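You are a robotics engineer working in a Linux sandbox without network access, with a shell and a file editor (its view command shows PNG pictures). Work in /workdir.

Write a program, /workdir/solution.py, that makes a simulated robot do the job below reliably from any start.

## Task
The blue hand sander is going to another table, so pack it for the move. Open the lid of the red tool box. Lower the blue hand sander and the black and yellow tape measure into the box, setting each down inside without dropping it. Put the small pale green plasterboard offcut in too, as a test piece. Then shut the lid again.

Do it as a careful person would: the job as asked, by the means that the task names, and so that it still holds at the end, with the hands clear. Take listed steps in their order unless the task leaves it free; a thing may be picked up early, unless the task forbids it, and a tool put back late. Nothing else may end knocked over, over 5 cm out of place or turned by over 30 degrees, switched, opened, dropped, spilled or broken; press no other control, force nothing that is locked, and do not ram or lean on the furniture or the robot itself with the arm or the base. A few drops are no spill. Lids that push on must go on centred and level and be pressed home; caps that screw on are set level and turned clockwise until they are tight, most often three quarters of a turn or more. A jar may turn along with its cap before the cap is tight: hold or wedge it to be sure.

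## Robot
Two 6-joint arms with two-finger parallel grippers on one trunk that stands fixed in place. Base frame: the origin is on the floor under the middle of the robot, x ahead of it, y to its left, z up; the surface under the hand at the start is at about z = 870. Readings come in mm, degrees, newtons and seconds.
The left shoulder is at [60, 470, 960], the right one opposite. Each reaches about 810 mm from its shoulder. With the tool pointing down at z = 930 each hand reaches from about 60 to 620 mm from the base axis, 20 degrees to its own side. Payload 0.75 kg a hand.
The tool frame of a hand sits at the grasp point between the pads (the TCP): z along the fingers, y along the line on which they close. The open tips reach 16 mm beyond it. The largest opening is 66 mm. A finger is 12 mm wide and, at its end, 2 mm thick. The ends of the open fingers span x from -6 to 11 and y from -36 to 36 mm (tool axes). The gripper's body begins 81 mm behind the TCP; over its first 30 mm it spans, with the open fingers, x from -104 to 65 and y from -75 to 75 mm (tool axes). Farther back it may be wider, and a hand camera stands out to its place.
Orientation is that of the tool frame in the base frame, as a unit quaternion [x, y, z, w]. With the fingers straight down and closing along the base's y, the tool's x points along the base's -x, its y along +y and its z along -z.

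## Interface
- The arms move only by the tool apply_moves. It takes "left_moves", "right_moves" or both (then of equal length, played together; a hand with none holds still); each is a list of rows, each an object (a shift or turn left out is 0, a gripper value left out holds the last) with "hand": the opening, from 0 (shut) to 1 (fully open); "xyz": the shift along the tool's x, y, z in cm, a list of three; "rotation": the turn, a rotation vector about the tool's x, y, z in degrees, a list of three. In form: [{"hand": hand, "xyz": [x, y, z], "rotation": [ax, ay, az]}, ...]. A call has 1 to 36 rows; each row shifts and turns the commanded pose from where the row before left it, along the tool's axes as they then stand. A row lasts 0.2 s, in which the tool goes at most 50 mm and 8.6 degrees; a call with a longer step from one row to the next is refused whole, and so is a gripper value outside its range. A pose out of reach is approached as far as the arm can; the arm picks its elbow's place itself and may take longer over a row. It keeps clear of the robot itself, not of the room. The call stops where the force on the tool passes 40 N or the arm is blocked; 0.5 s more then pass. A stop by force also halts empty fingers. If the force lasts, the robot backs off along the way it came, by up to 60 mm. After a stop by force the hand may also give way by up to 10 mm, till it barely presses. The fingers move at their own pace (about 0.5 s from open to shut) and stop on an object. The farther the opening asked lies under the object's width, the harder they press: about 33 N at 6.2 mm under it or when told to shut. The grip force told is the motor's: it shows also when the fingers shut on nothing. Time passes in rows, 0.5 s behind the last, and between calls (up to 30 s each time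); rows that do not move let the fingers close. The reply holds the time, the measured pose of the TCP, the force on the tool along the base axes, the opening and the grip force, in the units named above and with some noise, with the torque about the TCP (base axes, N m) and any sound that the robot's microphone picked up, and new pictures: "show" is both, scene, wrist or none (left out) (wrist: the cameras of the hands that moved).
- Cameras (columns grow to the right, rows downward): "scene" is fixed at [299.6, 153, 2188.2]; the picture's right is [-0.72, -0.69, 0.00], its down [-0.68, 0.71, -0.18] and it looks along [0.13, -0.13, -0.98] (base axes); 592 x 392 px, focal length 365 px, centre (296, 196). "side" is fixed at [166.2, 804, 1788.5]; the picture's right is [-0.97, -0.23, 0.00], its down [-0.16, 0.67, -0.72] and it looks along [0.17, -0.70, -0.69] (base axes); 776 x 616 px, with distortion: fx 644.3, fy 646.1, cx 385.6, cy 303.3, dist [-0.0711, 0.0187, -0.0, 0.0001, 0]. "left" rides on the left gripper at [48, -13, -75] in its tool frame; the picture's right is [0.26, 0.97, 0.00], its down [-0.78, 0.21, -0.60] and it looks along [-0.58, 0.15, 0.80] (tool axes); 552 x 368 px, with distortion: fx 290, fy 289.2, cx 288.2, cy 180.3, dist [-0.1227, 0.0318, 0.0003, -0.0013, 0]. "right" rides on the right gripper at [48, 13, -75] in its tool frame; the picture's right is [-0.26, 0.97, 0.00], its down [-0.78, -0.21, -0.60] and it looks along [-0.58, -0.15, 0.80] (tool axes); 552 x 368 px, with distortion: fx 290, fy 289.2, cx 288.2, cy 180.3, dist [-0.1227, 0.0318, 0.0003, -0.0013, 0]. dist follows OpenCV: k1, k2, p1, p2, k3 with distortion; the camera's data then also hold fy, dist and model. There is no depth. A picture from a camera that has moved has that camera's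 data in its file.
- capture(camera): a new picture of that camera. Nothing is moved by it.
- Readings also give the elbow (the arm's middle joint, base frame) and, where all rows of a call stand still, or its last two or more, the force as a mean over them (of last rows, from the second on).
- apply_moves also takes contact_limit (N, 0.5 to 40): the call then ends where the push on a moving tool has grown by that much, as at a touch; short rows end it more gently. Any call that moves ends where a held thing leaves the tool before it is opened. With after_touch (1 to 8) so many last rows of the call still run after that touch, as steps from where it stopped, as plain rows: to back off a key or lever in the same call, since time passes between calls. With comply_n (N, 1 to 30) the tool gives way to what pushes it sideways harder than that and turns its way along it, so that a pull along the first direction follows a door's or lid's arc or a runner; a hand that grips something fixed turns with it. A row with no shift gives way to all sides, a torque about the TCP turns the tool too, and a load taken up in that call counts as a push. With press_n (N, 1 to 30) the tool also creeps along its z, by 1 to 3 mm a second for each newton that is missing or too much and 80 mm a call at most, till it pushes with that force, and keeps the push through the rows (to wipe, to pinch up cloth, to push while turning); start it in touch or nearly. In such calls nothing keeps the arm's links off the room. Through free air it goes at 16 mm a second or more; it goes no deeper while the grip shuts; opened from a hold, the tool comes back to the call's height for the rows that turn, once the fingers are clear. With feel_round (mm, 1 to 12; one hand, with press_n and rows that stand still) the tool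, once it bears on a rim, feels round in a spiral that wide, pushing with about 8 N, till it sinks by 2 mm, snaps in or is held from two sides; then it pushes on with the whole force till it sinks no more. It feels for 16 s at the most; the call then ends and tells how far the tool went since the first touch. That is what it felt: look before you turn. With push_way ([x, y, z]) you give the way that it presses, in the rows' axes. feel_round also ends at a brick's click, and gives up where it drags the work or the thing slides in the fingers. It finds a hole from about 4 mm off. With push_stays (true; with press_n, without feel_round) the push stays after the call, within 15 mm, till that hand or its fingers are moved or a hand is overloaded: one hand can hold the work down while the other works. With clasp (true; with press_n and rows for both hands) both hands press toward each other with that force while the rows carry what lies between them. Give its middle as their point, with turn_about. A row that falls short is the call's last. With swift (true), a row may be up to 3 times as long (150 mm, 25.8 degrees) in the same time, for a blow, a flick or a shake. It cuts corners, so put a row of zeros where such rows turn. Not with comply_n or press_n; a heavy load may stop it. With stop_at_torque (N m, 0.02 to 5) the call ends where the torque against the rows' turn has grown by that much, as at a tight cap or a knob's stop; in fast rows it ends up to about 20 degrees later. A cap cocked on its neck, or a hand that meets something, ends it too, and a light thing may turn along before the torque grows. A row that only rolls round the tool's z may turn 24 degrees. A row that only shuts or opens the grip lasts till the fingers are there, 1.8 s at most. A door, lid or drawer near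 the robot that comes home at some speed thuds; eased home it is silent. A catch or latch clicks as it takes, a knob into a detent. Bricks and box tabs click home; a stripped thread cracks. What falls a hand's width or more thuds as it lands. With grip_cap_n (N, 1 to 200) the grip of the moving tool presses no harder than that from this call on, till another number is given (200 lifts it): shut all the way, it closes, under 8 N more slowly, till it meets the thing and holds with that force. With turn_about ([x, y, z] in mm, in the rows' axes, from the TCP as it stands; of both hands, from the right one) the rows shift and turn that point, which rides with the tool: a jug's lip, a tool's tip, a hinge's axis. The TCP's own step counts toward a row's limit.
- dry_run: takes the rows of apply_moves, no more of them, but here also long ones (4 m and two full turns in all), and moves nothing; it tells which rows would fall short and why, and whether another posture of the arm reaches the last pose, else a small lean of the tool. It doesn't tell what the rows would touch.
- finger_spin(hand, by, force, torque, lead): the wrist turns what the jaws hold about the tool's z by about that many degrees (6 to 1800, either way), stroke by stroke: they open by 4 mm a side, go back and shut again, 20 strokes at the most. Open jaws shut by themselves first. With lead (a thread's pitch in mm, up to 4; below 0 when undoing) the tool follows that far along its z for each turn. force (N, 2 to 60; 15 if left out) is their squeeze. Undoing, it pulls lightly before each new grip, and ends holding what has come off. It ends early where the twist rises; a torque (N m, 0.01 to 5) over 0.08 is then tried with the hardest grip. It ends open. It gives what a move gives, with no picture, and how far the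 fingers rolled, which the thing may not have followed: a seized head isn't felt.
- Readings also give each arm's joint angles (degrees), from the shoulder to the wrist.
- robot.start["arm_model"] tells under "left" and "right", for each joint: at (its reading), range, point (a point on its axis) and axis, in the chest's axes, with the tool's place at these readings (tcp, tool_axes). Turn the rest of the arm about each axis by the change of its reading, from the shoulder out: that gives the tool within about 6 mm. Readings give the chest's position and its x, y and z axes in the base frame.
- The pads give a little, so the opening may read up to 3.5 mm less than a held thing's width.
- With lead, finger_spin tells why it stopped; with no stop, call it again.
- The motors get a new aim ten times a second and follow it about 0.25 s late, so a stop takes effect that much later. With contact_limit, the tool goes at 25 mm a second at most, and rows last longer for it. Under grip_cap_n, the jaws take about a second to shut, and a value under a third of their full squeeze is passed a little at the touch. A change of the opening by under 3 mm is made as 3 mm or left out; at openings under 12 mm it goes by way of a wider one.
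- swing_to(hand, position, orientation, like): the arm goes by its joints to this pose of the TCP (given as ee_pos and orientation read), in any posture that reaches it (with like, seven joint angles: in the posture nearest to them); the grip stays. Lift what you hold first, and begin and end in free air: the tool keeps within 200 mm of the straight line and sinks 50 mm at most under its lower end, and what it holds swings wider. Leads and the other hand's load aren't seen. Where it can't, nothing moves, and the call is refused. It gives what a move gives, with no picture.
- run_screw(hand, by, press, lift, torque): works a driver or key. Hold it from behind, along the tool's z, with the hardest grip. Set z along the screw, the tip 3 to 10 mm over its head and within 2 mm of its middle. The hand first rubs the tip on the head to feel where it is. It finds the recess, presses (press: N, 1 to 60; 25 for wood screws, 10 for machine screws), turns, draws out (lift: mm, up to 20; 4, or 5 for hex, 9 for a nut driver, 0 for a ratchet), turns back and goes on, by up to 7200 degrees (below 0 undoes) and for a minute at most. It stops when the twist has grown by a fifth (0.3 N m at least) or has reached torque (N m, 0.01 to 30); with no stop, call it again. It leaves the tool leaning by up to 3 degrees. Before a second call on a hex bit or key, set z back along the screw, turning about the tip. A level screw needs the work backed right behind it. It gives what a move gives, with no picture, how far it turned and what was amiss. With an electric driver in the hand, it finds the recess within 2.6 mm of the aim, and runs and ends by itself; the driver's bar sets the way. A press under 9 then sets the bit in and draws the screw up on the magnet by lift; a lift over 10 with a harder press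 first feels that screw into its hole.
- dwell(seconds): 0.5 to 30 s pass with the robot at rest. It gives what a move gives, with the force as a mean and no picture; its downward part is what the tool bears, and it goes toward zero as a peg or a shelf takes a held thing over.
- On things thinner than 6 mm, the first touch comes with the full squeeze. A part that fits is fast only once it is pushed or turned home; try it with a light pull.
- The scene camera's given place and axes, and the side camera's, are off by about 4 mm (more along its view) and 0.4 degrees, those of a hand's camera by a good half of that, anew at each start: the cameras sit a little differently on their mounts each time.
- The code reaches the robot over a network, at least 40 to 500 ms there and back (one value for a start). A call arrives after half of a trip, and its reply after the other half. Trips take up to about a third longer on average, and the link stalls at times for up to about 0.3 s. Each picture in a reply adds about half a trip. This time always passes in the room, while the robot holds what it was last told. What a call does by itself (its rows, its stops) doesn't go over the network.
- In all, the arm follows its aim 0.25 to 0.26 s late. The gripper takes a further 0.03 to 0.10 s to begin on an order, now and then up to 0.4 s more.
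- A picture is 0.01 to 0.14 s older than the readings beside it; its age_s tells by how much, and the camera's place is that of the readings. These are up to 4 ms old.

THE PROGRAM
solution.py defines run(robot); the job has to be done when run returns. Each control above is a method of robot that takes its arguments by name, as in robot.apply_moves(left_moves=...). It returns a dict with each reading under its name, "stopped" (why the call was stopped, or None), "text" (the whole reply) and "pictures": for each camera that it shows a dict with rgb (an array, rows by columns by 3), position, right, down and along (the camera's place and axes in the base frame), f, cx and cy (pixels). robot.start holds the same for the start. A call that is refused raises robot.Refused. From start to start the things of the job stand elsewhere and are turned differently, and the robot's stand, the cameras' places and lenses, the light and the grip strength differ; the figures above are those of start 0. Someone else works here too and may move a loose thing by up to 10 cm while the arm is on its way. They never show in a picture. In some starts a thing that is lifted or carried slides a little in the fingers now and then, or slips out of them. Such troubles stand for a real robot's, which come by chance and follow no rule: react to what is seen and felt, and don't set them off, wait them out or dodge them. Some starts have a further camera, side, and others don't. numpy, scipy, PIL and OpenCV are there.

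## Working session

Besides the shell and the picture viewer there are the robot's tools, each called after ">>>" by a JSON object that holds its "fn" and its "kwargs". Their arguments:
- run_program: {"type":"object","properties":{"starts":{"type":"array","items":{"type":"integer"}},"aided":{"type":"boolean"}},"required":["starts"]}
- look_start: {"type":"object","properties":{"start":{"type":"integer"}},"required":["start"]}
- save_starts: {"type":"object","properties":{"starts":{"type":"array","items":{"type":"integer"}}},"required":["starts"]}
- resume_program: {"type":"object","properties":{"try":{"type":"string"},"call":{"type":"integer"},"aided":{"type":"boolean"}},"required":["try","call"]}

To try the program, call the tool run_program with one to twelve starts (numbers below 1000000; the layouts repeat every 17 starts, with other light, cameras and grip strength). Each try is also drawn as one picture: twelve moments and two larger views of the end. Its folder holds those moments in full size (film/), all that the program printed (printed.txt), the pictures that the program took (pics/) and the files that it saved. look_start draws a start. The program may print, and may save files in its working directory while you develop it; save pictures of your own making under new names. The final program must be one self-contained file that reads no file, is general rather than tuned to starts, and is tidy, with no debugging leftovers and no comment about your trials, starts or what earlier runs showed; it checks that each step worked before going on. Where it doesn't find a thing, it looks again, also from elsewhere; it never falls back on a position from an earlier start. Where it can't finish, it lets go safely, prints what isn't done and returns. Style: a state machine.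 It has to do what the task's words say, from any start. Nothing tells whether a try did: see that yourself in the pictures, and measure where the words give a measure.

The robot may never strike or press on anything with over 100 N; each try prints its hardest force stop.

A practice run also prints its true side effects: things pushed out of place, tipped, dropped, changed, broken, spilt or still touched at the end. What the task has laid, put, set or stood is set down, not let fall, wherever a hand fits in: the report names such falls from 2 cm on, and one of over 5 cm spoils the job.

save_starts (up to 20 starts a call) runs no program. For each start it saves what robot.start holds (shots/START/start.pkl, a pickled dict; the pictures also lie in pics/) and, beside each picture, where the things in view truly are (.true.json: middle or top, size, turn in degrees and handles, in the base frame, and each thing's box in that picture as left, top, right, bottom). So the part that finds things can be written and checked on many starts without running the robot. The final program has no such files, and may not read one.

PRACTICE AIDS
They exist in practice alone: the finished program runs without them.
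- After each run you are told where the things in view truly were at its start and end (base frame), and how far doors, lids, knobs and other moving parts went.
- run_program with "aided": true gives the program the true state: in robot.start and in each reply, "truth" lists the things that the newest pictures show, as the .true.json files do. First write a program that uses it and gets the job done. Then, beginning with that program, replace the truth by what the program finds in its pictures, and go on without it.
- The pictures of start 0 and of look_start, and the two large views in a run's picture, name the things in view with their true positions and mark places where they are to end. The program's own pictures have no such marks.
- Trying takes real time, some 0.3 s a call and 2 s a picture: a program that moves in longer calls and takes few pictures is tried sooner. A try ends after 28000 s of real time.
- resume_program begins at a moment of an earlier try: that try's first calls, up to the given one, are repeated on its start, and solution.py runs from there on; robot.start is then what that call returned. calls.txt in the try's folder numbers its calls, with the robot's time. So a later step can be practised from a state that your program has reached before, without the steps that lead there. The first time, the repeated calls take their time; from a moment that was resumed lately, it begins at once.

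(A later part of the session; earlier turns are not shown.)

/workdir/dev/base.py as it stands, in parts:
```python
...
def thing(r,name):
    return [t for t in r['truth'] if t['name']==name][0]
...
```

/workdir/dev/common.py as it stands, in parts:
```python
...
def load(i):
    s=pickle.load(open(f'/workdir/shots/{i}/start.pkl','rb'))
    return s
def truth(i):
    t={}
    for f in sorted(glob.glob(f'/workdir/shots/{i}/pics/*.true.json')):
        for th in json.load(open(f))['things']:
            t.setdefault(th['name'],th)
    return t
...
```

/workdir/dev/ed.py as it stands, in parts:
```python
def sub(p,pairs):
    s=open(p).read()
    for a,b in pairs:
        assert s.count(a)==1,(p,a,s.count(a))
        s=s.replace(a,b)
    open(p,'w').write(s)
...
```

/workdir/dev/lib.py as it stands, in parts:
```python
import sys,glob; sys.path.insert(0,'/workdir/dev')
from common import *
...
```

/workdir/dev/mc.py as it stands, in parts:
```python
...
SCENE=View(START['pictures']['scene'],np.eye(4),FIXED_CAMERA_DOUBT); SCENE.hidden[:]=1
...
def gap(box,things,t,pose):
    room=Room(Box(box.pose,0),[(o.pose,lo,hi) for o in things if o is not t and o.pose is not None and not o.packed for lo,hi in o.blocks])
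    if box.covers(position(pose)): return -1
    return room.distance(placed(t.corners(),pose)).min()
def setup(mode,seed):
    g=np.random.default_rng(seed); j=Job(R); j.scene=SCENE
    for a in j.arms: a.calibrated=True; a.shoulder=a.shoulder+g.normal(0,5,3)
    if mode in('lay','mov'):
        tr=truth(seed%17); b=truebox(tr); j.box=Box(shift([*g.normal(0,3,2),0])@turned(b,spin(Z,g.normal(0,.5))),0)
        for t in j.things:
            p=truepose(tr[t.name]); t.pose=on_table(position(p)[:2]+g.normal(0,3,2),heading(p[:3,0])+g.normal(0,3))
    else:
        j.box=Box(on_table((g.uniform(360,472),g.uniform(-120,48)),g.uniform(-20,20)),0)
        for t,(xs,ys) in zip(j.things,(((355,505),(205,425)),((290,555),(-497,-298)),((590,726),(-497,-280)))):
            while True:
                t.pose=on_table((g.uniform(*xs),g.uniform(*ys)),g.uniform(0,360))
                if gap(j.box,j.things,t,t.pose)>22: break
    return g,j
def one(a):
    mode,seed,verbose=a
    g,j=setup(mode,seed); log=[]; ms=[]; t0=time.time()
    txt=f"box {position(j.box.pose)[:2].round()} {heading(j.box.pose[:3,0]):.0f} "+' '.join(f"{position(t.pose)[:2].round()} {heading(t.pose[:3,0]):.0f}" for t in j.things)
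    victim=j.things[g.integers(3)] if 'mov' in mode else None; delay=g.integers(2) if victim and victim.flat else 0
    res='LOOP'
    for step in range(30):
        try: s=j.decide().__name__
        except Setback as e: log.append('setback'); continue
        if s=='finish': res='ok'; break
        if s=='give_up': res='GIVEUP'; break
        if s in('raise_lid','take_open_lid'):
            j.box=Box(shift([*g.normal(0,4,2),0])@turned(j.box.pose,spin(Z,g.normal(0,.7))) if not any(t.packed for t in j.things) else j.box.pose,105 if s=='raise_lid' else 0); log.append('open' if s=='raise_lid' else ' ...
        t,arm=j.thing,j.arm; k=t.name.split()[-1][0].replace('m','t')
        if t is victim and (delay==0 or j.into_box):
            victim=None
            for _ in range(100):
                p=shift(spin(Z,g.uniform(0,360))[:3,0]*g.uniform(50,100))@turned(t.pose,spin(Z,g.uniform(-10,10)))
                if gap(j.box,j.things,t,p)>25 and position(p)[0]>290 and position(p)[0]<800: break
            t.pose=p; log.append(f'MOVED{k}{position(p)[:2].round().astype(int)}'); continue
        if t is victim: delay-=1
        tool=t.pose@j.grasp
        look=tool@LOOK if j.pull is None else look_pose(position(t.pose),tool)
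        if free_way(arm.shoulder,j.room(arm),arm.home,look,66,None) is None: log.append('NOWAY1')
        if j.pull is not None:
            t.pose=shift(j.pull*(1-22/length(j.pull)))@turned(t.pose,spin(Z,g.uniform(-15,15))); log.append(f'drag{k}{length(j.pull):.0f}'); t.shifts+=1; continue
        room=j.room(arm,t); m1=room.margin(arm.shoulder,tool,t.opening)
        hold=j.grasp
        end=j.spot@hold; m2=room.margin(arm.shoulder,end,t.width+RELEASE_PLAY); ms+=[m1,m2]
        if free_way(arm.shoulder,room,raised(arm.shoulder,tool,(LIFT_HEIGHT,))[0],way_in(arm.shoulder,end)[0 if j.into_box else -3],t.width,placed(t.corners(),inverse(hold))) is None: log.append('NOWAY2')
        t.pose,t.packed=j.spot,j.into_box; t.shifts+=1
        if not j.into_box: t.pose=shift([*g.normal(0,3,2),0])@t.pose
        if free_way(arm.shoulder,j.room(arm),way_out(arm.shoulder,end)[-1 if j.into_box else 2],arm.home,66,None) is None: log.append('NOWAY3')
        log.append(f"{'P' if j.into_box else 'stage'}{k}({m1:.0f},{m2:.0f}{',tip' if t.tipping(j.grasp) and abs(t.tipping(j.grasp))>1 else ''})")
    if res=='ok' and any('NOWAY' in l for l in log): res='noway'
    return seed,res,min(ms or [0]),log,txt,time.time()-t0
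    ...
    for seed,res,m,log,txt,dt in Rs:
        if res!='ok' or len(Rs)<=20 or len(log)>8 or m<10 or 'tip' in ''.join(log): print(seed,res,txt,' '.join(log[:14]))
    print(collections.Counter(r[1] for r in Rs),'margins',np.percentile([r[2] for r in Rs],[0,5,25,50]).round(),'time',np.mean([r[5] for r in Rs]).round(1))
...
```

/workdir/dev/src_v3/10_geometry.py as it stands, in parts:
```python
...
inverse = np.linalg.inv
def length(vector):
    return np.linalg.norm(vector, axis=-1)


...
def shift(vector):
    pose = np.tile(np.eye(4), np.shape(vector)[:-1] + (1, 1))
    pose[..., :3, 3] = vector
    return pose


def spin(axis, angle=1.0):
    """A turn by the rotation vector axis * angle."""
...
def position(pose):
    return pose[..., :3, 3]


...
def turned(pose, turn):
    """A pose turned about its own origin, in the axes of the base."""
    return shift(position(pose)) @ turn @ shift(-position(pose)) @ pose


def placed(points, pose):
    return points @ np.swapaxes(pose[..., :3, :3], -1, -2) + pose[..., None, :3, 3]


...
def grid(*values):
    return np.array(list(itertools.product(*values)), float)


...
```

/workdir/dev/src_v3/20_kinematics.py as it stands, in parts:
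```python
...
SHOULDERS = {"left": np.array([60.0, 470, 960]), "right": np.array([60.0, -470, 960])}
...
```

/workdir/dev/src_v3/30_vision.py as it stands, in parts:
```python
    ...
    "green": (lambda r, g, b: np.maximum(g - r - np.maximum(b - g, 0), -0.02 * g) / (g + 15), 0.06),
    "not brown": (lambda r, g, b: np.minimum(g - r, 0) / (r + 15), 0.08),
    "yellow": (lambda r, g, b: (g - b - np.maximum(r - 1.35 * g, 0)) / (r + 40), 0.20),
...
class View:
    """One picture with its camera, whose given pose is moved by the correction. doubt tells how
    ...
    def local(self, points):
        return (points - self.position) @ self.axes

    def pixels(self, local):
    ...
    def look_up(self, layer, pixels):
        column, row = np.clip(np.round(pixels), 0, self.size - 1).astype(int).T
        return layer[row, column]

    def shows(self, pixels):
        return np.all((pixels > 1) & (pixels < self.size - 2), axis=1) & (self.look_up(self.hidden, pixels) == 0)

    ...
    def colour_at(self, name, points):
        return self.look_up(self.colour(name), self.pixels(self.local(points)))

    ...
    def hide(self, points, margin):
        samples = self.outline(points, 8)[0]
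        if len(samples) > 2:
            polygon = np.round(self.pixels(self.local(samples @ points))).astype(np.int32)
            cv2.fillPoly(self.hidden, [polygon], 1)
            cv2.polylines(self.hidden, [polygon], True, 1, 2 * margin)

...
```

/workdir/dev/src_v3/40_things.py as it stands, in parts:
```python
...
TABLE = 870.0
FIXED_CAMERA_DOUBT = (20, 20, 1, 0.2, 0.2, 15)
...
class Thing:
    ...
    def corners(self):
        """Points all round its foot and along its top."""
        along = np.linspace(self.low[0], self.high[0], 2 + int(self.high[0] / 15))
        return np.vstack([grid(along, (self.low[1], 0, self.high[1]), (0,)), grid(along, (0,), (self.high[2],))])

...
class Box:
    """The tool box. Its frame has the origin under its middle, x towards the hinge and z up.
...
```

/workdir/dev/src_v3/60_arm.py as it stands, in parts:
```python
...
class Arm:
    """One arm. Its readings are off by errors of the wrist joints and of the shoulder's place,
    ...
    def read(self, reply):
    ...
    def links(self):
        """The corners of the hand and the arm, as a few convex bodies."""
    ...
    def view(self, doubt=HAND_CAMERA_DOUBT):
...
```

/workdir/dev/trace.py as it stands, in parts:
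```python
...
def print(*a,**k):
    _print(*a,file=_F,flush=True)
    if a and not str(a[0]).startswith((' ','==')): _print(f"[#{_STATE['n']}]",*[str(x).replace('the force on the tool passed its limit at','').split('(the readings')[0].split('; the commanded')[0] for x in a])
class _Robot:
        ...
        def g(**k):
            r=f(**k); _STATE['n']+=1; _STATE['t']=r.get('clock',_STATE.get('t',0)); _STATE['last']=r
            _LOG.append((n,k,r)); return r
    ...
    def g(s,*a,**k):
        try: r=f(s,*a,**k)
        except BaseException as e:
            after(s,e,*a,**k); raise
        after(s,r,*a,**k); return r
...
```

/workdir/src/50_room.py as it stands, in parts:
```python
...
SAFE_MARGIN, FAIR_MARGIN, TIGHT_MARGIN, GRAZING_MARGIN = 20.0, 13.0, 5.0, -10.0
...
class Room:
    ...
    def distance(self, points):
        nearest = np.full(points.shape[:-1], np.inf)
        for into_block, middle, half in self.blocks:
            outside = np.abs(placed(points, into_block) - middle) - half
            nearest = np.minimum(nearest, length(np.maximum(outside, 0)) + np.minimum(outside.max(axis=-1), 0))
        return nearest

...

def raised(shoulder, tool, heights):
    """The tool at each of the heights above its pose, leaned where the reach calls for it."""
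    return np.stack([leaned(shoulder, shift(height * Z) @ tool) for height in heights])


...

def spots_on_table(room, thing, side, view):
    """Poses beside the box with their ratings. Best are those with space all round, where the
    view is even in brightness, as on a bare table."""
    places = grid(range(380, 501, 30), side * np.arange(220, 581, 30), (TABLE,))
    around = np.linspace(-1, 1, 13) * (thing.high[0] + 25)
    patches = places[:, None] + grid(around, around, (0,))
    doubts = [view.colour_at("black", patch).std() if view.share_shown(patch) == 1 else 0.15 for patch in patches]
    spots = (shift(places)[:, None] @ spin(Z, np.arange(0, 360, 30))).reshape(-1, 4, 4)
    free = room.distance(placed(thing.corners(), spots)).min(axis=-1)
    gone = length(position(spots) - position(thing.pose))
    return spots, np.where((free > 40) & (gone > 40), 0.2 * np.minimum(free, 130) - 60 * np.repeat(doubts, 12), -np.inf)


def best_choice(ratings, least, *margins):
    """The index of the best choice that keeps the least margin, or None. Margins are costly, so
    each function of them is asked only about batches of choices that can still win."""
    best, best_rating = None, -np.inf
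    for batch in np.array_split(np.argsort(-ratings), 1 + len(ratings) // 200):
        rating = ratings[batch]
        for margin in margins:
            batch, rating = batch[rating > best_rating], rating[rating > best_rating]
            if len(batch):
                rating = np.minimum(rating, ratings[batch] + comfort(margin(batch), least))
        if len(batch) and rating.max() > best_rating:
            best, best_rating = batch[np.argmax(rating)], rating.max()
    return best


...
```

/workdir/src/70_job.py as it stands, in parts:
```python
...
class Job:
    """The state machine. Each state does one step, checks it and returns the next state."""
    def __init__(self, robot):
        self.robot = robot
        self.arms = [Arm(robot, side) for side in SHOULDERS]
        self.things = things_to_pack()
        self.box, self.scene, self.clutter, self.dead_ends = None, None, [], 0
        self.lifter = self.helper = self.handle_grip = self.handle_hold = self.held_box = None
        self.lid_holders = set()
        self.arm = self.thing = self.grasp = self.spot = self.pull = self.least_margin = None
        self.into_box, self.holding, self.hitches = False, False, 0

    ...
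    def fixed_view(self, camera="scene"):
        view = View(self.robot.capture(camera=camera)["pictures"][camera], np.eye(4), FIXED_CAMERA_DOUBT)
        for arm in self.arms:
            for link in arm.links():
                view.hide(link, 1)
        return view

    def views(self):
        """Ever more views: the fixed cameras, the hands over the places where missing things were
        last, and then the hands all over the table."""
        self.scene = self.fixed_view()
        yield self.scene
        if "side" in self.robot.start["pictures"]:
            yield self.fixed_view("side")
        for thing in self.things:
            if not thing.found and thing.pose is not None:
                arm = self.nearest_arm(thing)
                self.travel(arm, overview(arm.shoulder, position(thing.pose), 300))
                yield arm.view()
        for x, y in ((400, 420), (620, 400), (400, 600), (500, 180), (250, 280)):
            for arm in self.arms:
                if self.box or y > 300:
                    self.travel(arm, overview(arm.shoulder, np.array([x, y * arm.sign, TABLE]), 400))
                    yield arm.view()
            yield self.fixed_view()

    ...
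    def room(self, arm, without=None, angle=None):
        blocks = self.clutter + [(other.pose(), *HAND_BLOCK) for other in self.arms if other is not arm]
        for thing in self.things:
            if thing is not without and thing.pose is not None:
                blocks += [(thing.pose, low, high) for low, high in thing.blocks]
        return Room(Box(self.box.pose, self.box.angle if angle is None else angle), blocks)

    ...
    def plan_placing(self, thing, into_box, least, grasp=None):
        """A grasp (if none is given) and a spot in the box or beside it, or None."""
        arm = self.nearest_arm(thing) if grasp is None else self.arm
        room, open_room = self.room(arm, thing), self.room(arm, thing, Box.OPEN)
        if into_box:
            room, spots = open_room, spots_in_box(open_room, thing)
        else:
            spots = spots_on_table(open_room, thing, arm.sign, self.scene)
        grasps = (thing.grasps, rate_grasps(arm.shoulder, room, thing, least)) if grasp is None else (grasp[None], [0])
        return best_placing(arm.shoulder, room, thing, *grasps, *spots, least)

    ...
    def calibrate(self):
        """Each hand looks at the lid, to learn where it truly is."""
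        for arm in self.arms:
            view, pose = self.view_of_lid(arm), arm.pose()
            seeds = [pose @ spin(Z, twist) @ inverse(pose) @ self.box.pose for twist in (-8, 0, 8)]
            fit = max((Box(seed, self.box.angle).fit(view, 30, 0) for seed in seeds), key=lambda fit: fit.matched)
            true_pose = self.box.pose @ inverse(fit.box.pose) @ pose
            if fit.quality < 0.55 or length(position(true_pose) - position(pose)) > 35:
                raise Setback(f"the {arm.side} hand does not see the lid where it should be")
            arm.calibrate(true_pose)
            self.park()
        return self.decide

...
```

View /workdir/view/a.png

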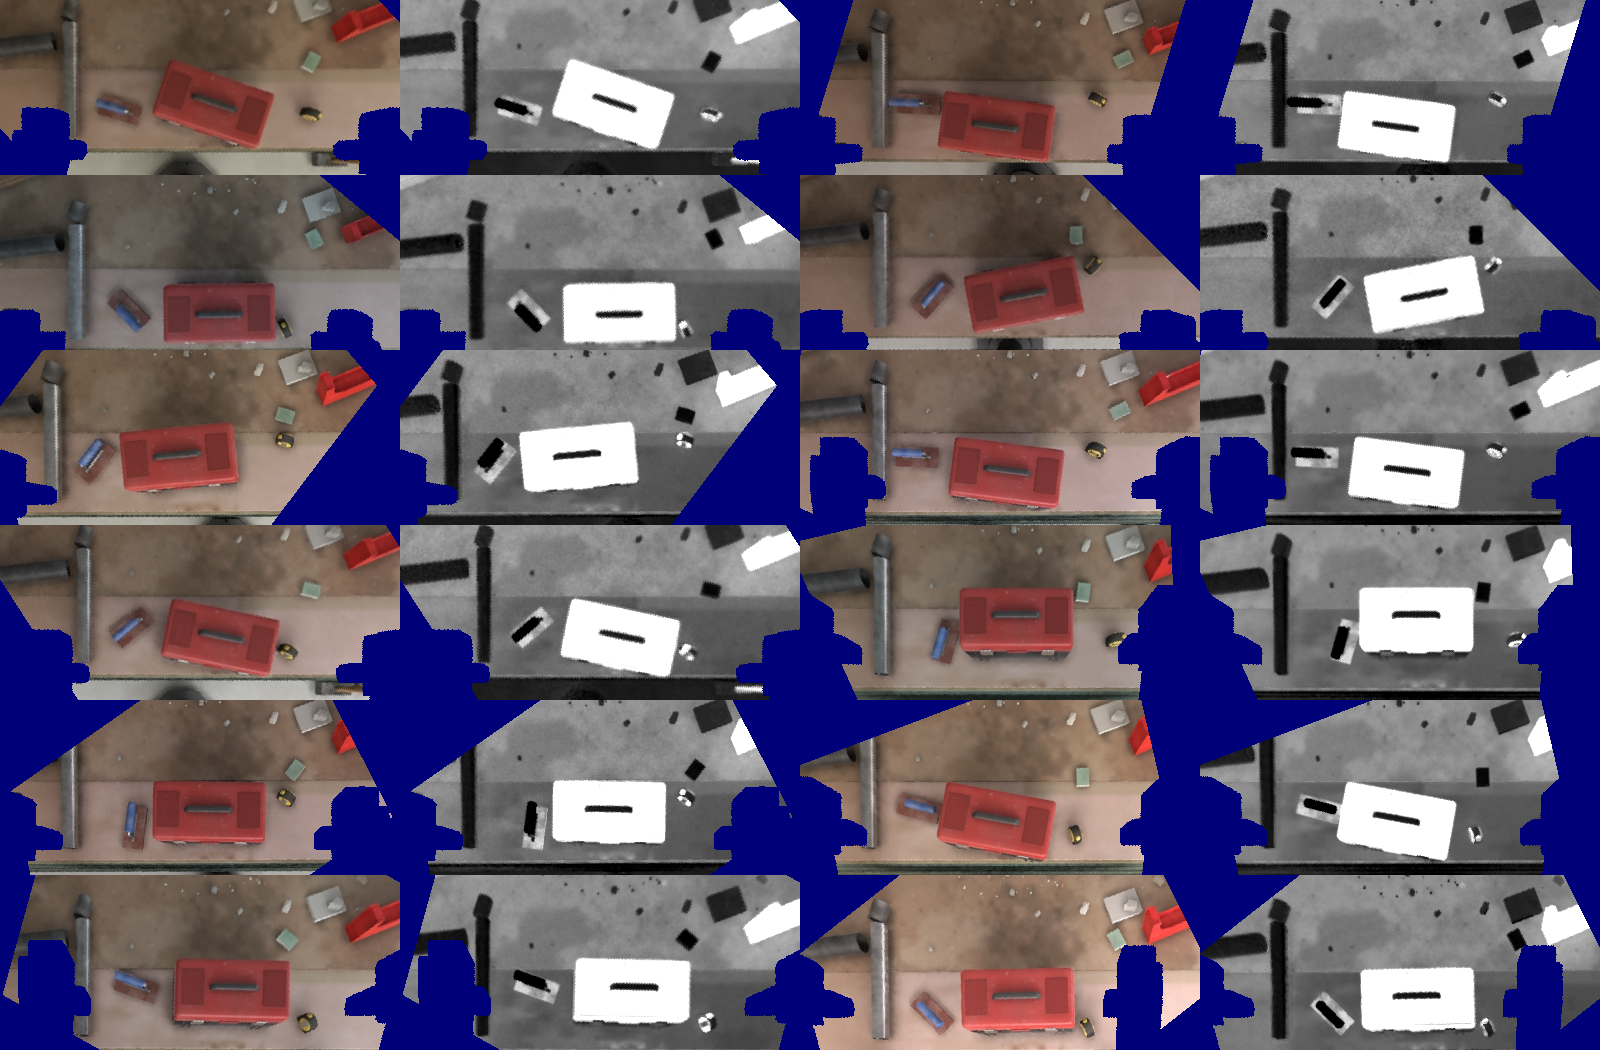

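```bash
cd /workdir/dev && cp -r ../src src_v4 && cat ed.py && cat > /tmp/e.py <<'EOF'
import sys; sys.path.insert(0,'/workdir/dev')
from ed import *
sub('/workdir/src/30_vision.py',[('''    "not brown":''','''    "brown": (lambda r, g, b: np.log((r + 5) / (b + 5)), 0.20),
    "not brown":''')])
s=open('/workdir/src/50_room.py').read()
a=s.index('def spots_on_table'); b=s.index('def best_choice')
s=s[:a]+'''def spots_on_table(room, thing, side, table_top):
    """Poses beside the box with their ratings. Best are those with bare table all round."""
    x, y, yaw = grid(range(380, 501, 30), side * np.arange(220, 581, 30), range(0, 360, 30)).T
    spots = shift(np.column_stack([x, y, x * 0 + TABLE])) @ spin(Z, yaw)
    free = room.distance(placed(thing.corners(), spots)).min(axis=-1)
    gone = length(position(spots) - position(thing.pose))
    taken = table_top.share_taken(thing, spots)
    return spots, np.where((free > 40) & (gone > 40) & (taken < 0.12), 0.2 * np.minimum(free, 130) - 300 * taken, -np.inf)


'''+s[b:]
a=s.index('def raised(')
s=s[:a]+'''class TableTop:
    """A map of the table top. A cell is taken where it last looked greyer than the table does,
    and a little doubtful till it has been seen."""

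    XS, YS = range(240, 641, 10), range(-720, 721, 10)
    CELLS = grid(XS, YS, (TABLE + 25,))

    def __init__(self):
        self.taken = np.full(len(self.CELLS), 0.05)

    def note(self, view):
        shown = view.shows(view.pixels(view.local(self.CELLS)))
        brown = view.colour_at("brown", self.CELLS[shown])
        self.taken[shown] = brown < np.percentile(brown, 35) - 0.1

    def share_taken(self, thing, spots):
        """How much of the ground under and round the thing is taken by others, at each of the spots."""
        half = thing.high[:2] + 25
        own = np.all(np.abs(placed(self.CELLS, inverse(thing.pose))[:, :2]) < half, axis=1)
        ground = placed(grid(*np.linspace(-half, half, 19).T, (0,)), spots)
        row, column, _ = np.round((ground - self.CELLS[0]) / 10).astype(int).T
        return (self.taken * ~own)[row * len(self.YS) + column].mean(axis=0)


'''+s[a:]
open('/workdir/src/50_room.py','w').write(s)
sub('/workdir/src/70_job.py',[
('self.box, self.scene, self.clutter, self.dead_ends = None, None, [], 0','self.box, self.table_top, self.clutter, self.dead_ends = None, TableTop(), [], 0'),
('''        self.scene = self.fixed_view()
        yield self.scene
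''','''        scene = self.fixed_view()
        self.table_top.note(scene)
        yield scene
'''),
('arm.sign, self.scene)','arm.sign, self.table_top)'),
('''"""Each hand looks at the lid, to learn where it truly is."""''','''"""Each hand looks at the lid, to learn where it truly is; that also bares the table under its home."""'''),
('''            arm.calibrate(true_pose)
''','''            arm.calibrate(true_pose)
            self.table_top.note(self.fixed_view())
'''),
])
EOF
python /tmp/e.py && awk 'length>120{print FILENAME": "FNR}' ../src/*.py; grep -n "scene" ../src/*.py trace.py
cat > g4.py <<'EOF'
from lib import *
S=pickle.load(open('/tmp/starts.pkl','rb'))
keys=list(S)[int(sys.argv[1])::int(sys.argv[2])][:48]; ims=[]
for k in keys:
    st=S[k]
    class R: start=st
    v=View(st['pictures']['scene'],np.eye(4),FIXED_CAMERA_DOUBT)
    for s in SHOULDERS:
        for l in Arm(R,s).links(): v.hide(l,1)
    T=TableTop(); T.note(v)
    m=T.taken.reshape(len(T.XS),len(T.YS))[::-1,::-1]
    rgb=v.look_up(v.rgb,v.pixels(v.local(T.CELLS))).reshape(*m.shape,3)[::-1,::-1].copy()
    rgb[m==1]=(0,255,255); rgb[m==0.05]=(0,0,120)
    ims.append(cv2.copyMakeBorder(cv2.resize(rgb.astype(np.uint8),None,fx=2.6,fy=2.6,interpolation=cv2.INTER_NEAREST),2,2,2,2,0))
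im=np.vstack([np.hstack(ims[i:i+4]) for i in range(0,48,4)]); cv2.imwrite('../view/a.png',im[:,:,::-1]); print(keys)
EOF
python g4.py 1 4
```

```text
def sub(p,pairs):
    s=open(p).read()
    for a,b in pairs:
        assert s.count(a)==1,(p,a,s.count(a))
        s=s.replace(a,b)
    open(p,'w').write(s)
def span(p,a,b=None):
    s=open(p).read(); i=s.index(a); return s[i:s.index(b,i)] if b else s[i:]
../src/50_room.py: 131
../src/70_job.py:64:    def fixed_view(self, camera="scene"):
../src/70_job.py:74:        scene = self.fixed_view()
../src/70_job.py:75:        self.table_top.note(scene)
../src/70_job.py:76:        yield scene
['1', '5', '10', '14', '17', '30', '23', '27', '32', '37', '41', '45', '49', '53', '57', '61', '65', '69', '73', '77', '81', '85', '89', '93', '97', '103', '105', '109', '113', '117', '121', '125', '129', '133', '137', '141', '145', '149', '153', '157', '161', '165', '169', '173', '177', '181', '8007', '191']
```

View /workdir/view/a.png

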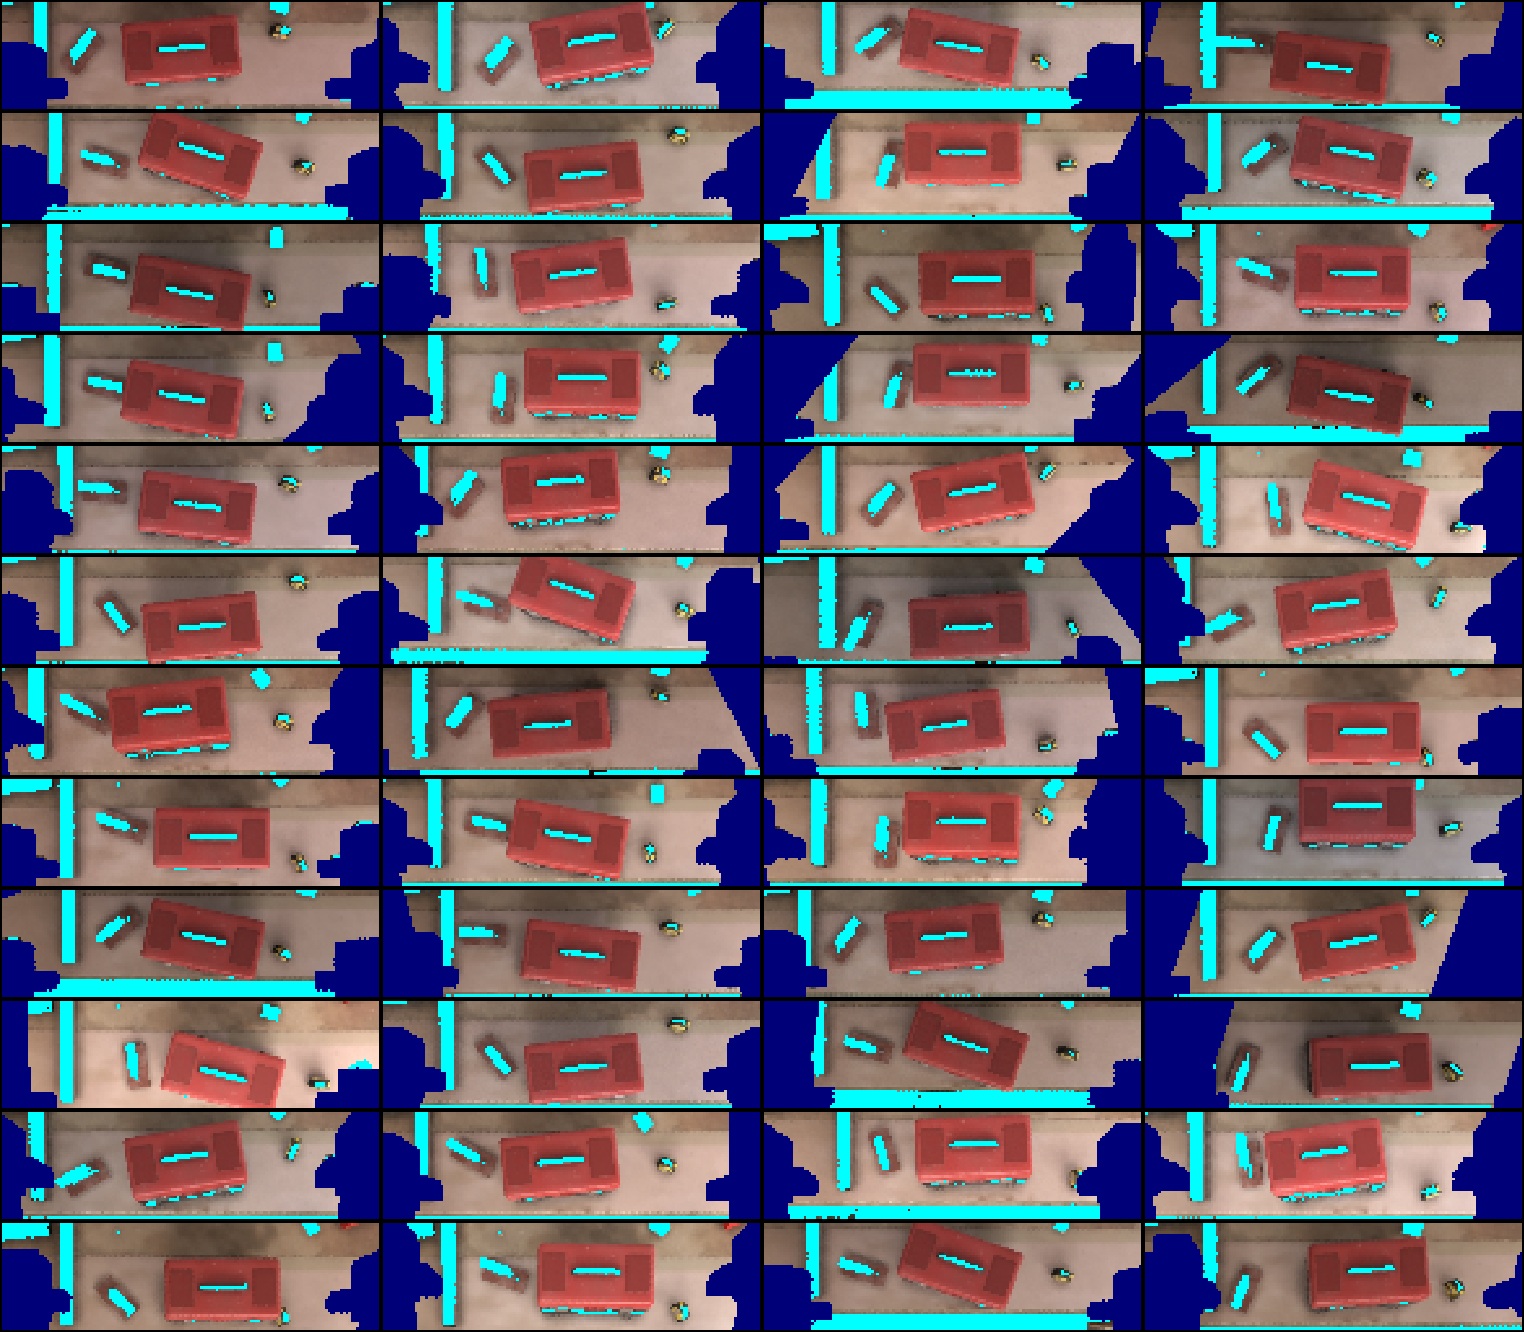

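```bash
cd /workdir/dev && cat > /tmp/e.py <<'EOF'
import sys; sys.path.insert(0,'/workdir/dev')
from ed import *
sub('/workdir/src/50_room.py',[('''    return spots, np.where((free > 40) & (gone > 40) & (taken < 0.12), 0.2 * np.minimum(free, 130) - 300 * taken, -np.inf)
''','''    usable = (free > 40) & (gone > 40) & (taken < 0.1)
    return spots, np.where(usable, 0.2 * np.minimum(free, 130) - 300 * taken, -np.inf)
''')])
sub('/workdir/dev/mc.py',[("j=Job(R); j.scene=SCENE","j=Job(R); j.pipe=None"),
("    if mode in('lay','mov'):\n        tr=truth(seed%17);","""    if mode in('lay','mov','st','stmov'):
        tr=truth(seed%17)
        if mode[:2]=='st':
            tr,taken=MAPS[seed%len(MAPS)]; j.table_top.taken=taken.copy(); j.pipe=tr['steel pipe']['centre']
            if not os.environ.get('BLIND'):
                C=TableTop.CELLS; u=(taken==0.05)&(np.abs(C[:,1])<600); j.table_top.taken[u]=((np.abs(C[:,1]-j.pipe[1])<26)&(C[:,0]>j.pipe[0]-223))[u]
       """),
("class R:","MAPS=pickle.load(open('/tmp/maps.pkl','rb'))\nclass R:"),
("""        return room.distance""" if 0 else "    return room.distance(placed(t.corners(),pose)).min()","    return room.distance(placed(t.corners(),pose)).min()\ndef pipegap(j,t,pose):\n    if j.pipe is None: return 999\n    P=placed(t.corners(),pose); return (np.hypot(np.maximum(np.abs(P[:,0]-j.pipe[0])-223,0),P[:,1]-j.pipe[1])-32).min()"),
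("if gap(j.box,j.things,t,p)>25 and","if gap(j.box,j.things,t,p)>25 and pipegap(j,t,p)>5 and"),
("        if not j.into_box: t.pose=","        if not j.into_box and pipegap(j,t,t.pose)<25: log.append(f'PIPE{pipegap(j,t,t.pose):.0f}')\n        if not j.into_box: t.pose="),
("or 'tip' in ''.join(log)","or 'tip' in ''.join(log) or 'PIPE' in ''.join(log)"),
("victim=j.things[g.integers(3)] if","victim=j.things[0 if mode=='stmov' else g.integers(3)] if"),
])
EOF
python /tmp/e.py; cat > g5.py <<'EOF'
from lib import *
S=pickle.load(open('/tmp/starts.pkl','rb')); out=[]
for k,st in S.items():
    class R: start=st
    tr={x['name']:x for x in st['truth']}
    if not all(n in tr for n in ('steel pipe','hand sander','tape measure','plasterboard offcut',"fitter's tool box lid")): continue
    v=View(st['pictures']['scene'],np.eye(4),FIXED_CAMERA_DOUBT)
    for s in SHOULDERS:
        for l in Arm(R,s).links(): v.hide(l,1)
    T=TableTop(); T.note(v); out.append((tr,T.taken))
pickle.dump(out,open('/tmp/maps.pkl','wb')); print(len(out), out[0][0]['steel pipe'])
EOF
python g5.py; sed -n 15,30p mc.py; timeout 570 python mc.py stmov 90
```

```text
197 {'name': 'steel pipe', 'centre': [577.0, 522.0, 902.0], 'size': [58.0, 446.0, 64.0], 'yaw': -90.0, 'tilt': 0, 'foot_top_z': [870.0, 934.0]}
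def pipegap(j,t,pose):
    if j.pipe is None: return 999
    P=placed(t.corners(),pose); return (np.hypot(np.maximum(np.abs(P[:,0]-j.pipe[0])-223,0),P[:,1]-j.pipe[1])-32).min()
def setup(mode,seed):
    g=np.random.default_rng(seed); j=Job(R); j.pipe=None
    for a in j.arms: a.calibrated=True; a.shoulder=a.shoulder+g.normal(0,5,3)
    if mode in('lay','mov','st','stmov'):
        tr=truth(seed%17)
        if mode[:2]=='st':
            tr,taken=MAPS[seed%len(MAPS)]; j.table_top.taken=taken.copy(); j.pipe=tr['steel pipe']['centre']
            if not os.environ.get('BLIND'):
                C=TableTop.CELLS; u=(taken==0.05)&(np.abs(C[:,1])<600); j.table_top.taken[u]=((np.abs(C[:,1]-j.pipe[1])<26)&(C[:,0]>j.pipe[0]-223))[u]
        b=truebox(tr); j.box=Box(shift([*g.normal(0,3,2),0])@turned(b,spin(Z,g.normal(0,.5))),0)
        for t in j.things:
            p=truepose(tr[t.name]); t.pose=on_table(position(p)[:2]+g.normal(0,3,2),heading(p[:3,0])+g.normal(0,3))
    else:
7 ok box [373. -96.] 0 [357. 278.] 46 [ 293. -351.] 26 [ 652. -472.] 26 open MOVEDs[400 347] Ps(123,18) Pt(18,26,tip) Po(78,16) shut
26 ok box [ 372. -101.] 1 [362. 277.] 47 [ 297. -347.] 23 [ 650. -469.] 22 staget(7,55) open MOVEDs[450 237] Ps(62,18) Pt(99,22) Po(89,22) shut
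41 ok box [ 373. -104.] -0 [355. 275.] 49 [ 296. -350.] 24 [ 656. -465.] 25 open MOVEDs[415 245] Ps(62,18) staget(9,80,tip) Pt(99,22) Po(78,16) shut
57 ok box [466. -71.] 0 [444. 223.] -18 [ 444. -452.] -86 [ 640. -324.] -7 stageo(7,46) open MOVEDs[452 317] Ps(117,18) Pt(92,22) Po(89,22) shut
58 ok box [ 375. -100.] 0 [358. 276.] 44 [ 291. -350.] 26 [ 649. -471.] 27 open MOVEDs[442 281] Ps(98,18) Pt(15,26,tip) Po(78,16) shut
74 ok box [470. -69.] -0 [444. 230.] -13 [ 441. -454.] -82 [ 640. -331.] -11 stageo(7,46) open MOVEDs[383 225] Ps(34,18) Pt(98,22) Po(89,22) shut
Counter({'ok': 90}) margins [ 7. 13. 16. 18.] time 8.7
Counter({'open': 90, 'shut': 90, 'stageo': 43, 'drag': 24, 'staget': 2})
```

```bash
cd /workdir/dev && cat > g6.py <<'EOF'
from mc import *
def f(seed):
    g,j=setup('st',seed); t=j.things[0]; j.box=Box(j.box.pose,105)
    for _ in range(100):
        p=shift(spin(Z,g.uniform(0,360))[:3,0]*g.uniform(50,100))@turned(t.pose,spin(Z,g.uniform(-10,10)))
        if 5<gap(j.box,j.things,t,p)<40 and pipegap(j,t,p)>5 and position(p)[0]>290: t.pose=p; break
    plan=j.plan_placing(t,False,TIGHT_MARGIN)
    if plan is None: return seed,np.nan,np.nan,0,0
    return seed,pipegap(j,t,plan[1]),gap(j.box,j.things,t,plan[1]),*position(plan[1])[:2]
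if __name__=='__main__':
    with mp.Pool(2) as P: A=np.array(P.map(f,range(197),1))
    print('none',np.isnan(A[:,1]).sum(),np.nanpercentile(A[:,1:],[0,2,10,50,100],axis=0)); print(A[~(A[:,1]>20)])
EOF
python g6.py; BLIND=1 python g6.py
```

```text
none 0 [[  0.    68.81 380.   280.  ]
 [  0.    82.36 380.   310.  ]
 [ 14.   108.53 380.   340.  ]
 [ 30.   173.63 500.   400.  ]
 [110.   435.14 500.   580.  ]]
[[  3.    20.   171.07 380.   430.  ]
 [  4.     0.   244.59 500.   400.  ]
 [  5.     0.   237.39 500.   400.  ]
 [ 20.    12.36 126.61 380.   400.  ]
 [ 25.     0.   229.88 500.   400.  ]
 [ 26.     0.   258.75 500.   400.  ]
 [ 33.    20.   174.67 410.   430.  ]
 [ 36.    20.   237.47 500.   430.  ]
 [ 37.    12.36 128.45 380.   400.  ]
 [ 45.    14.   125.96 380.   340.  ]
 [ 48.     0.   166.95 380.   400.  ]
 [ 51.     4.   109.39 380.   400.  ]
 [ 52.    15.52 100.29 380.   430.  ]
 [ 56.     0.   230.03 500.   400.  ]
 [ 58.     0.   259.08 500.   400.  ]
 [ 71.    20.   175.28 380.   430.  ]
 [ 76.    15.52 122.93 500.   430.  ]
 [ 83.    12.36 108.39 380.   400.  ]
 [ 87.    20.   236.47 440.   430.  ]
 [ 96.    14.   125.17 380.   340.  ]
 [105.    20.   166.65 380.   430.  ]
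 [108.     0.   230.14 500.   400.  ]
 [114.     2.36 146.98 380.   460.  ]
 [117.    20.   173.63 380.   430.  ]
 [122.    12.36 124.87 380.   400.  ]
 [126.     0.   260.54 500.   400.  ]
 [134.    20.   191.97 500.   430.  ]
 [139.    12.36 130.65 380.   400.  ]
 [147.    14.   129.36 380.   340.  ]
 [151.    20.   192.35 500.   430.  ]
 [156.    20.   164.45 380.   430.  ]
 [173.    12.36 122.26 380.   400.  ]
 [184.     4.   116.46 380.   400.  ]
 [185.     4.   119.04 380.   400.  ]
 [188.    20.   169.63 380.   430.  ]]
none 0 [[-29.52  68.81 380.   280.  ]
 [-27.64  82.36 380.   310.  ]
 [  0.   120.96 380.   340.  ]
 [ 30.   169.35 500.   400.  ]
 [110.   418.74 500.   580.  ]]
[[  1.   -14.48 130.74 380.   460.  ]
 [  3.    20.   171.07 380.   430.  ]
 [  4.     0.   244.59 500.   400.  ]
 [  5.     0.   237.39 500.   400.  ]
 [ 20.   -29.52 133.68 380.   430.  ]
 [ 25.     0.   229.88 500.   400.  ]
 [ 26.     0.   258.75 500.   400.  ]
 [ 31.     2.36 135.43 380.   460.  ]
 [ 33.    20.   174.67 410.   430.  ]
 [ 34.   -29.52 137.39 410.   430.  ]
 [ 35.   -27.64 181.7  380.   490.  ]
 [ 36.    20.   237.47 500.   430.  ]
 [ 37.    12.36 128.45 380.   400.  ]
 [ 45.    14.   125.96 380.   340.  ]
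 [ 46.   -14.48 127.55 380.   460.  ]
 [ 48.     0.   166.95 380.   400.  ]
 [ 51.     4.   109.39 380.   400.  ]
 [ 52.    15.52 100.29 380.   430.  ]
 [ 56.     0.   230.03 500.   400.  ]
 [ 58.     0.   259.08 500.   400.  ]
 [ 63.     2.36 148.08 380.   460.  ]
 [ 65.    -7.64 113.55 380.   370.  ]
 [ 69.   -14.48 134.33 380.   460.  ]
 [ 71.    20.   175.28 380.   430.  ]
 [ 76.    15.52 122.93 500.   430.  ]
 [ 83.    20.   175.88 380.   430.  ]
 [ 87.    20.   236.47 440.   430.  ]
 [ 95.     9.63 332.92 380.   580.  ]
 [ 96.    14.   125.17 380.   340.  ]
 [ 98.    20.   190.23 500.   430.  ]
 [100.   -26.   143.03 380.   430.  ]
 [105.    20.   166.65 380.   430.  ]
 [108.     0.   230.14 500.   400.  ]
 [114.   -27.64 165.93 380.   490.  ]
 [117.    20.   173.63 380.   430.  ]
 [120.   -27.64 176.31 380.   490.  ]
 [122.    12.36 124.87 380.   400.  ]
 [126.     0.   260.54 500.   400.  ]
 [130.     5.52 122.23 380.   340.  ]
 [134.   -17.64 137.76 380.   430.  ]
 [139.    12.36 130.65 380.   400.  ]
 [144.    15.52 125.93 500.   430.  ]
 [147.    14.   129.36 380.   340.  ]
 [148.   -14.48 131.04 410.   460.  ]
 [151.    20.   192.35 500.   430.  ]
 [156.    20.   164.45 380.   430.  ]
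 [173.    12.36 122.26 380.   400.  ]
 [184.     4.   116.46 380.   400.  ]
 [185.     4.   119.04 380.   400.  ]
 [188.    20.   169.63 380.   430.  ]]
```

```bash
cd /workdir/dev && cat > /tmp/e.py <<'EOF'
import sys; sys.path.insert(0,'/workdir/dev')
from ed import *
sub('/workdir/src/50_room.py',[("range(240, 641, 10), range(-720, 721, 10)","range(220, 661, 10), range(-740, 741, 10)"),
("grid(XS, YS, (TABLE + 25,))","grid(XS, YS, (TABLE + 40,))"),
('''        half = thing.high[:2] + 25
        own = np.all(np.abs(placed(self.CELLS, inverse(thing.pose))[:, :2]) < half, axis=1)
        ground = placed(grid(*np.linspace(-half, half, 19).T, (0,)), spots)
''','''        half = thing.high[:2]
        own = np.all(np.abs(placed(self.CELLS, inverse(thing.pose))[:, :2]) < half + 20, axis=1)
        ground = placed(grid(*np.linspace(-half - 40, half + 40, 19).T, (0,)), spots)
'''),
("(taken < 0.1)","(taken < 0.12)"),
("np.percentile(brown, 35)","np.percentile(brown, 40)"),
])
EOF
python /tmp/e.py; python g5.py; python g6.py; python g4.py 2 4
```

```text
197 {'name': 'steel pipe', 'centre': [577.0, 522.0, 902.0], 'size': [58.0, 446.0, 64.0], 'yaw': -90.0, 'tilt': 0, 'foot_top_z': [870.0, 934.0]}
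none 0 [[ 20.    42.69 380.   280.  ]
 [ 26.    70.45 380.   307.6 ]
 [ 36.    97.74 380.   340.  ]
 [ 50.   170.93 470.   400.  ]
 [ 90.   428.59 500.   580.  ]]
[[ 20.    20.   173.6  380.   430.  ]
 [122.    20.   169.55 500.   430.  ]
 [184.    20.   192.72 440.   430.  ]]
['2', '6', '11', '15', '18', '33', '24', '28', '34', '38', '42', '46', '50', '54', '58', '62', '66', '70', '74', '78', '82', '86', '90', '94', '100', '98', '106', '110', '114', '118', '122', '126', '130', '134', '138', '142', '146', '150', '154', '158', '162', '166', '170', '174', '178', '183', '188', '192']
```

View /workdir/view/a.png

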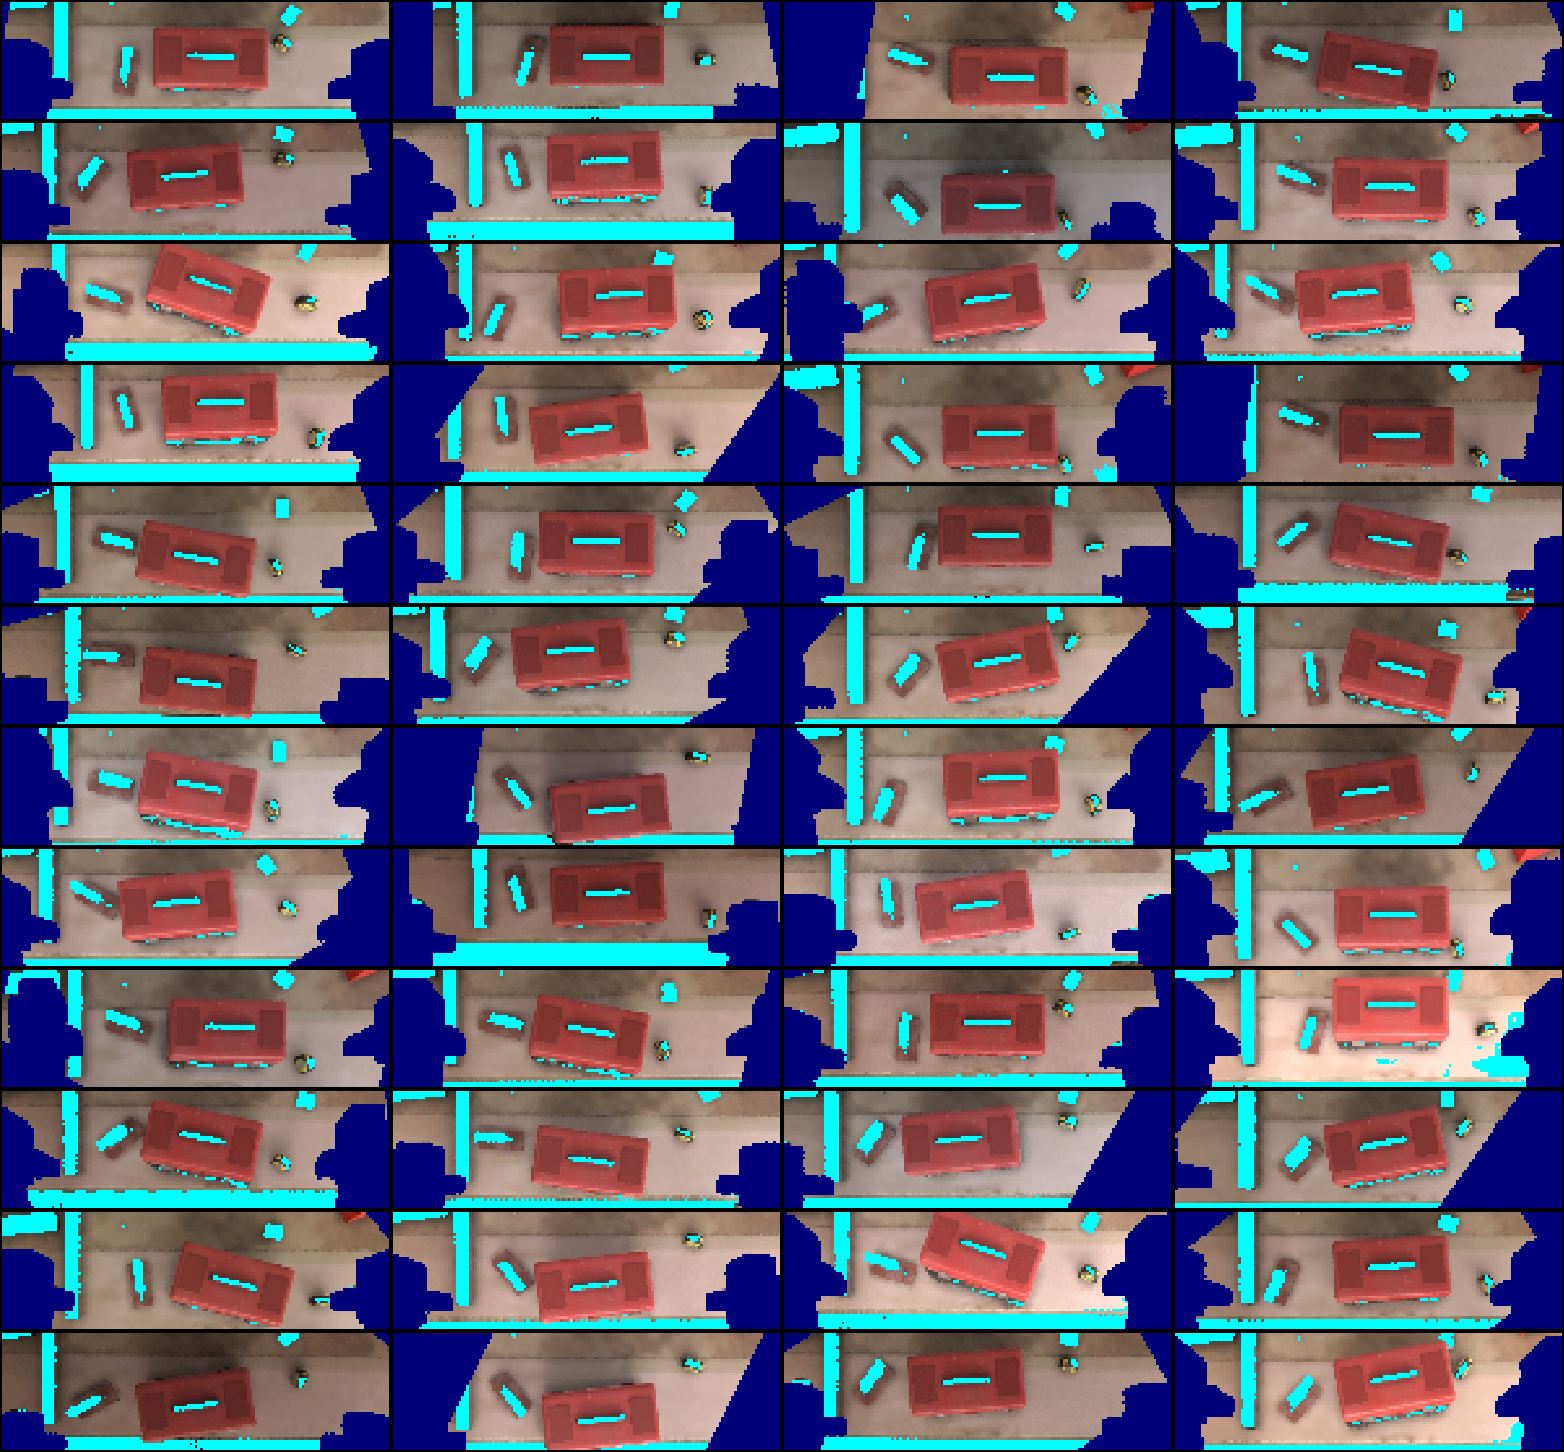

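```bash
cd /workdir/dev && cat > /tmp/e.py <<'EOF'
import sys; sys.path.insert(0,'/workdir/dev')
from ed import *
sub('/workdir/src/50_room.py',[("and a little doubtful till it has been seen.","and a little doubtful till it has been seen without glare."),
('''        shown = view.shows(view.pixels(view.local(self.CELLS)))
''','''        pixels = view.pixels(view.local(self.CELLS))
        shown = view.shows(pixels) & (view.look_up(view.rgb, pixels)[:, 0] < 250)
'''),
])
EOF
python /tmp/e.py; python g5.py; cat > /tmp/t.py <<'EOF'
import sys; sys.path.insert(0,'/workdir/dev')
from mc import *
out=[]
for s in range(197):
    g,j=setup('st',s); row=[]
    for t,sg in zip(j.things,(1,-1,-1)):
        r=spots_on_table(j.room(j.arms[sg<0],t,105),t,sg,j.table_top)[1]; row+=[np.isfinite(r).mean(),r.max()]
    out.append(row)
print(np.percentile(out,[0,2,10,50],axis=0))
EOF
python /tmp/t.py; timeout 500 python mc.py st 68
```

```text
197 {'name': 'steel pipe', 'centre': [577.0, 522.0, 902.0], 'size': [58.0, 446.0, 64.0], 'yaw': -90.0, 'tilt': 0, 'foot_top_z': [870.0, 934.0]}
[[ 0.14 21.34  0.51 25.75  0.1  10.22]
 [ 0.16 22.66  0.52 26.    0.1  12.07]
 [ 0.18 25.44  0.53 26.    0.21 15.21]
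 [ 0.27 26.    0.65 26.    0.45 25.92]]
7 ok box [373. -96.] 0 [357. 278.] 46 [ 293. -351.] 26 [ 652. -472.] 26 open Ps(102,18) Pt(18,26,tip) Po(78,16) shut
26 ok box [ 372. -101.] 1 [362. 277.] 47 [ 297. -347.] 23 [ 650. -469.] 22 staget(7,55) open Ps(106,18) Pt(99,22) Po(89,22) shut
41 ok box [ 373. -104.] -0 [355. 275.] 49 [ 296. -350.] 24 [ 656. -465.] 25 open Ps(96,18) staget(11,71,tip) Pt(99,22) Po(78,16) shut
57 ok box [466. -71.] 0 [444. 223.] -18 [ 444. -452.] -86 [ 640. -324.] -7 stageo(7,46) open Ps(40,18) Pt(92,22) Po(89,22) shut
58 ok box [ 375. -100.] 0 [358. 276.] 44 [ 291. -350.] 26 [ 649. -471.] 27 open Ps(95,18) Pt(15,26,tip) Po(78,16) shut
Counter({'ok': 68}) margins [ 7. 13. 16. 18.] time 9.5
Counter({'open': 68, 'shut': 68, 'stageo': 33, 'drag': 18, 'staget': 2})
```

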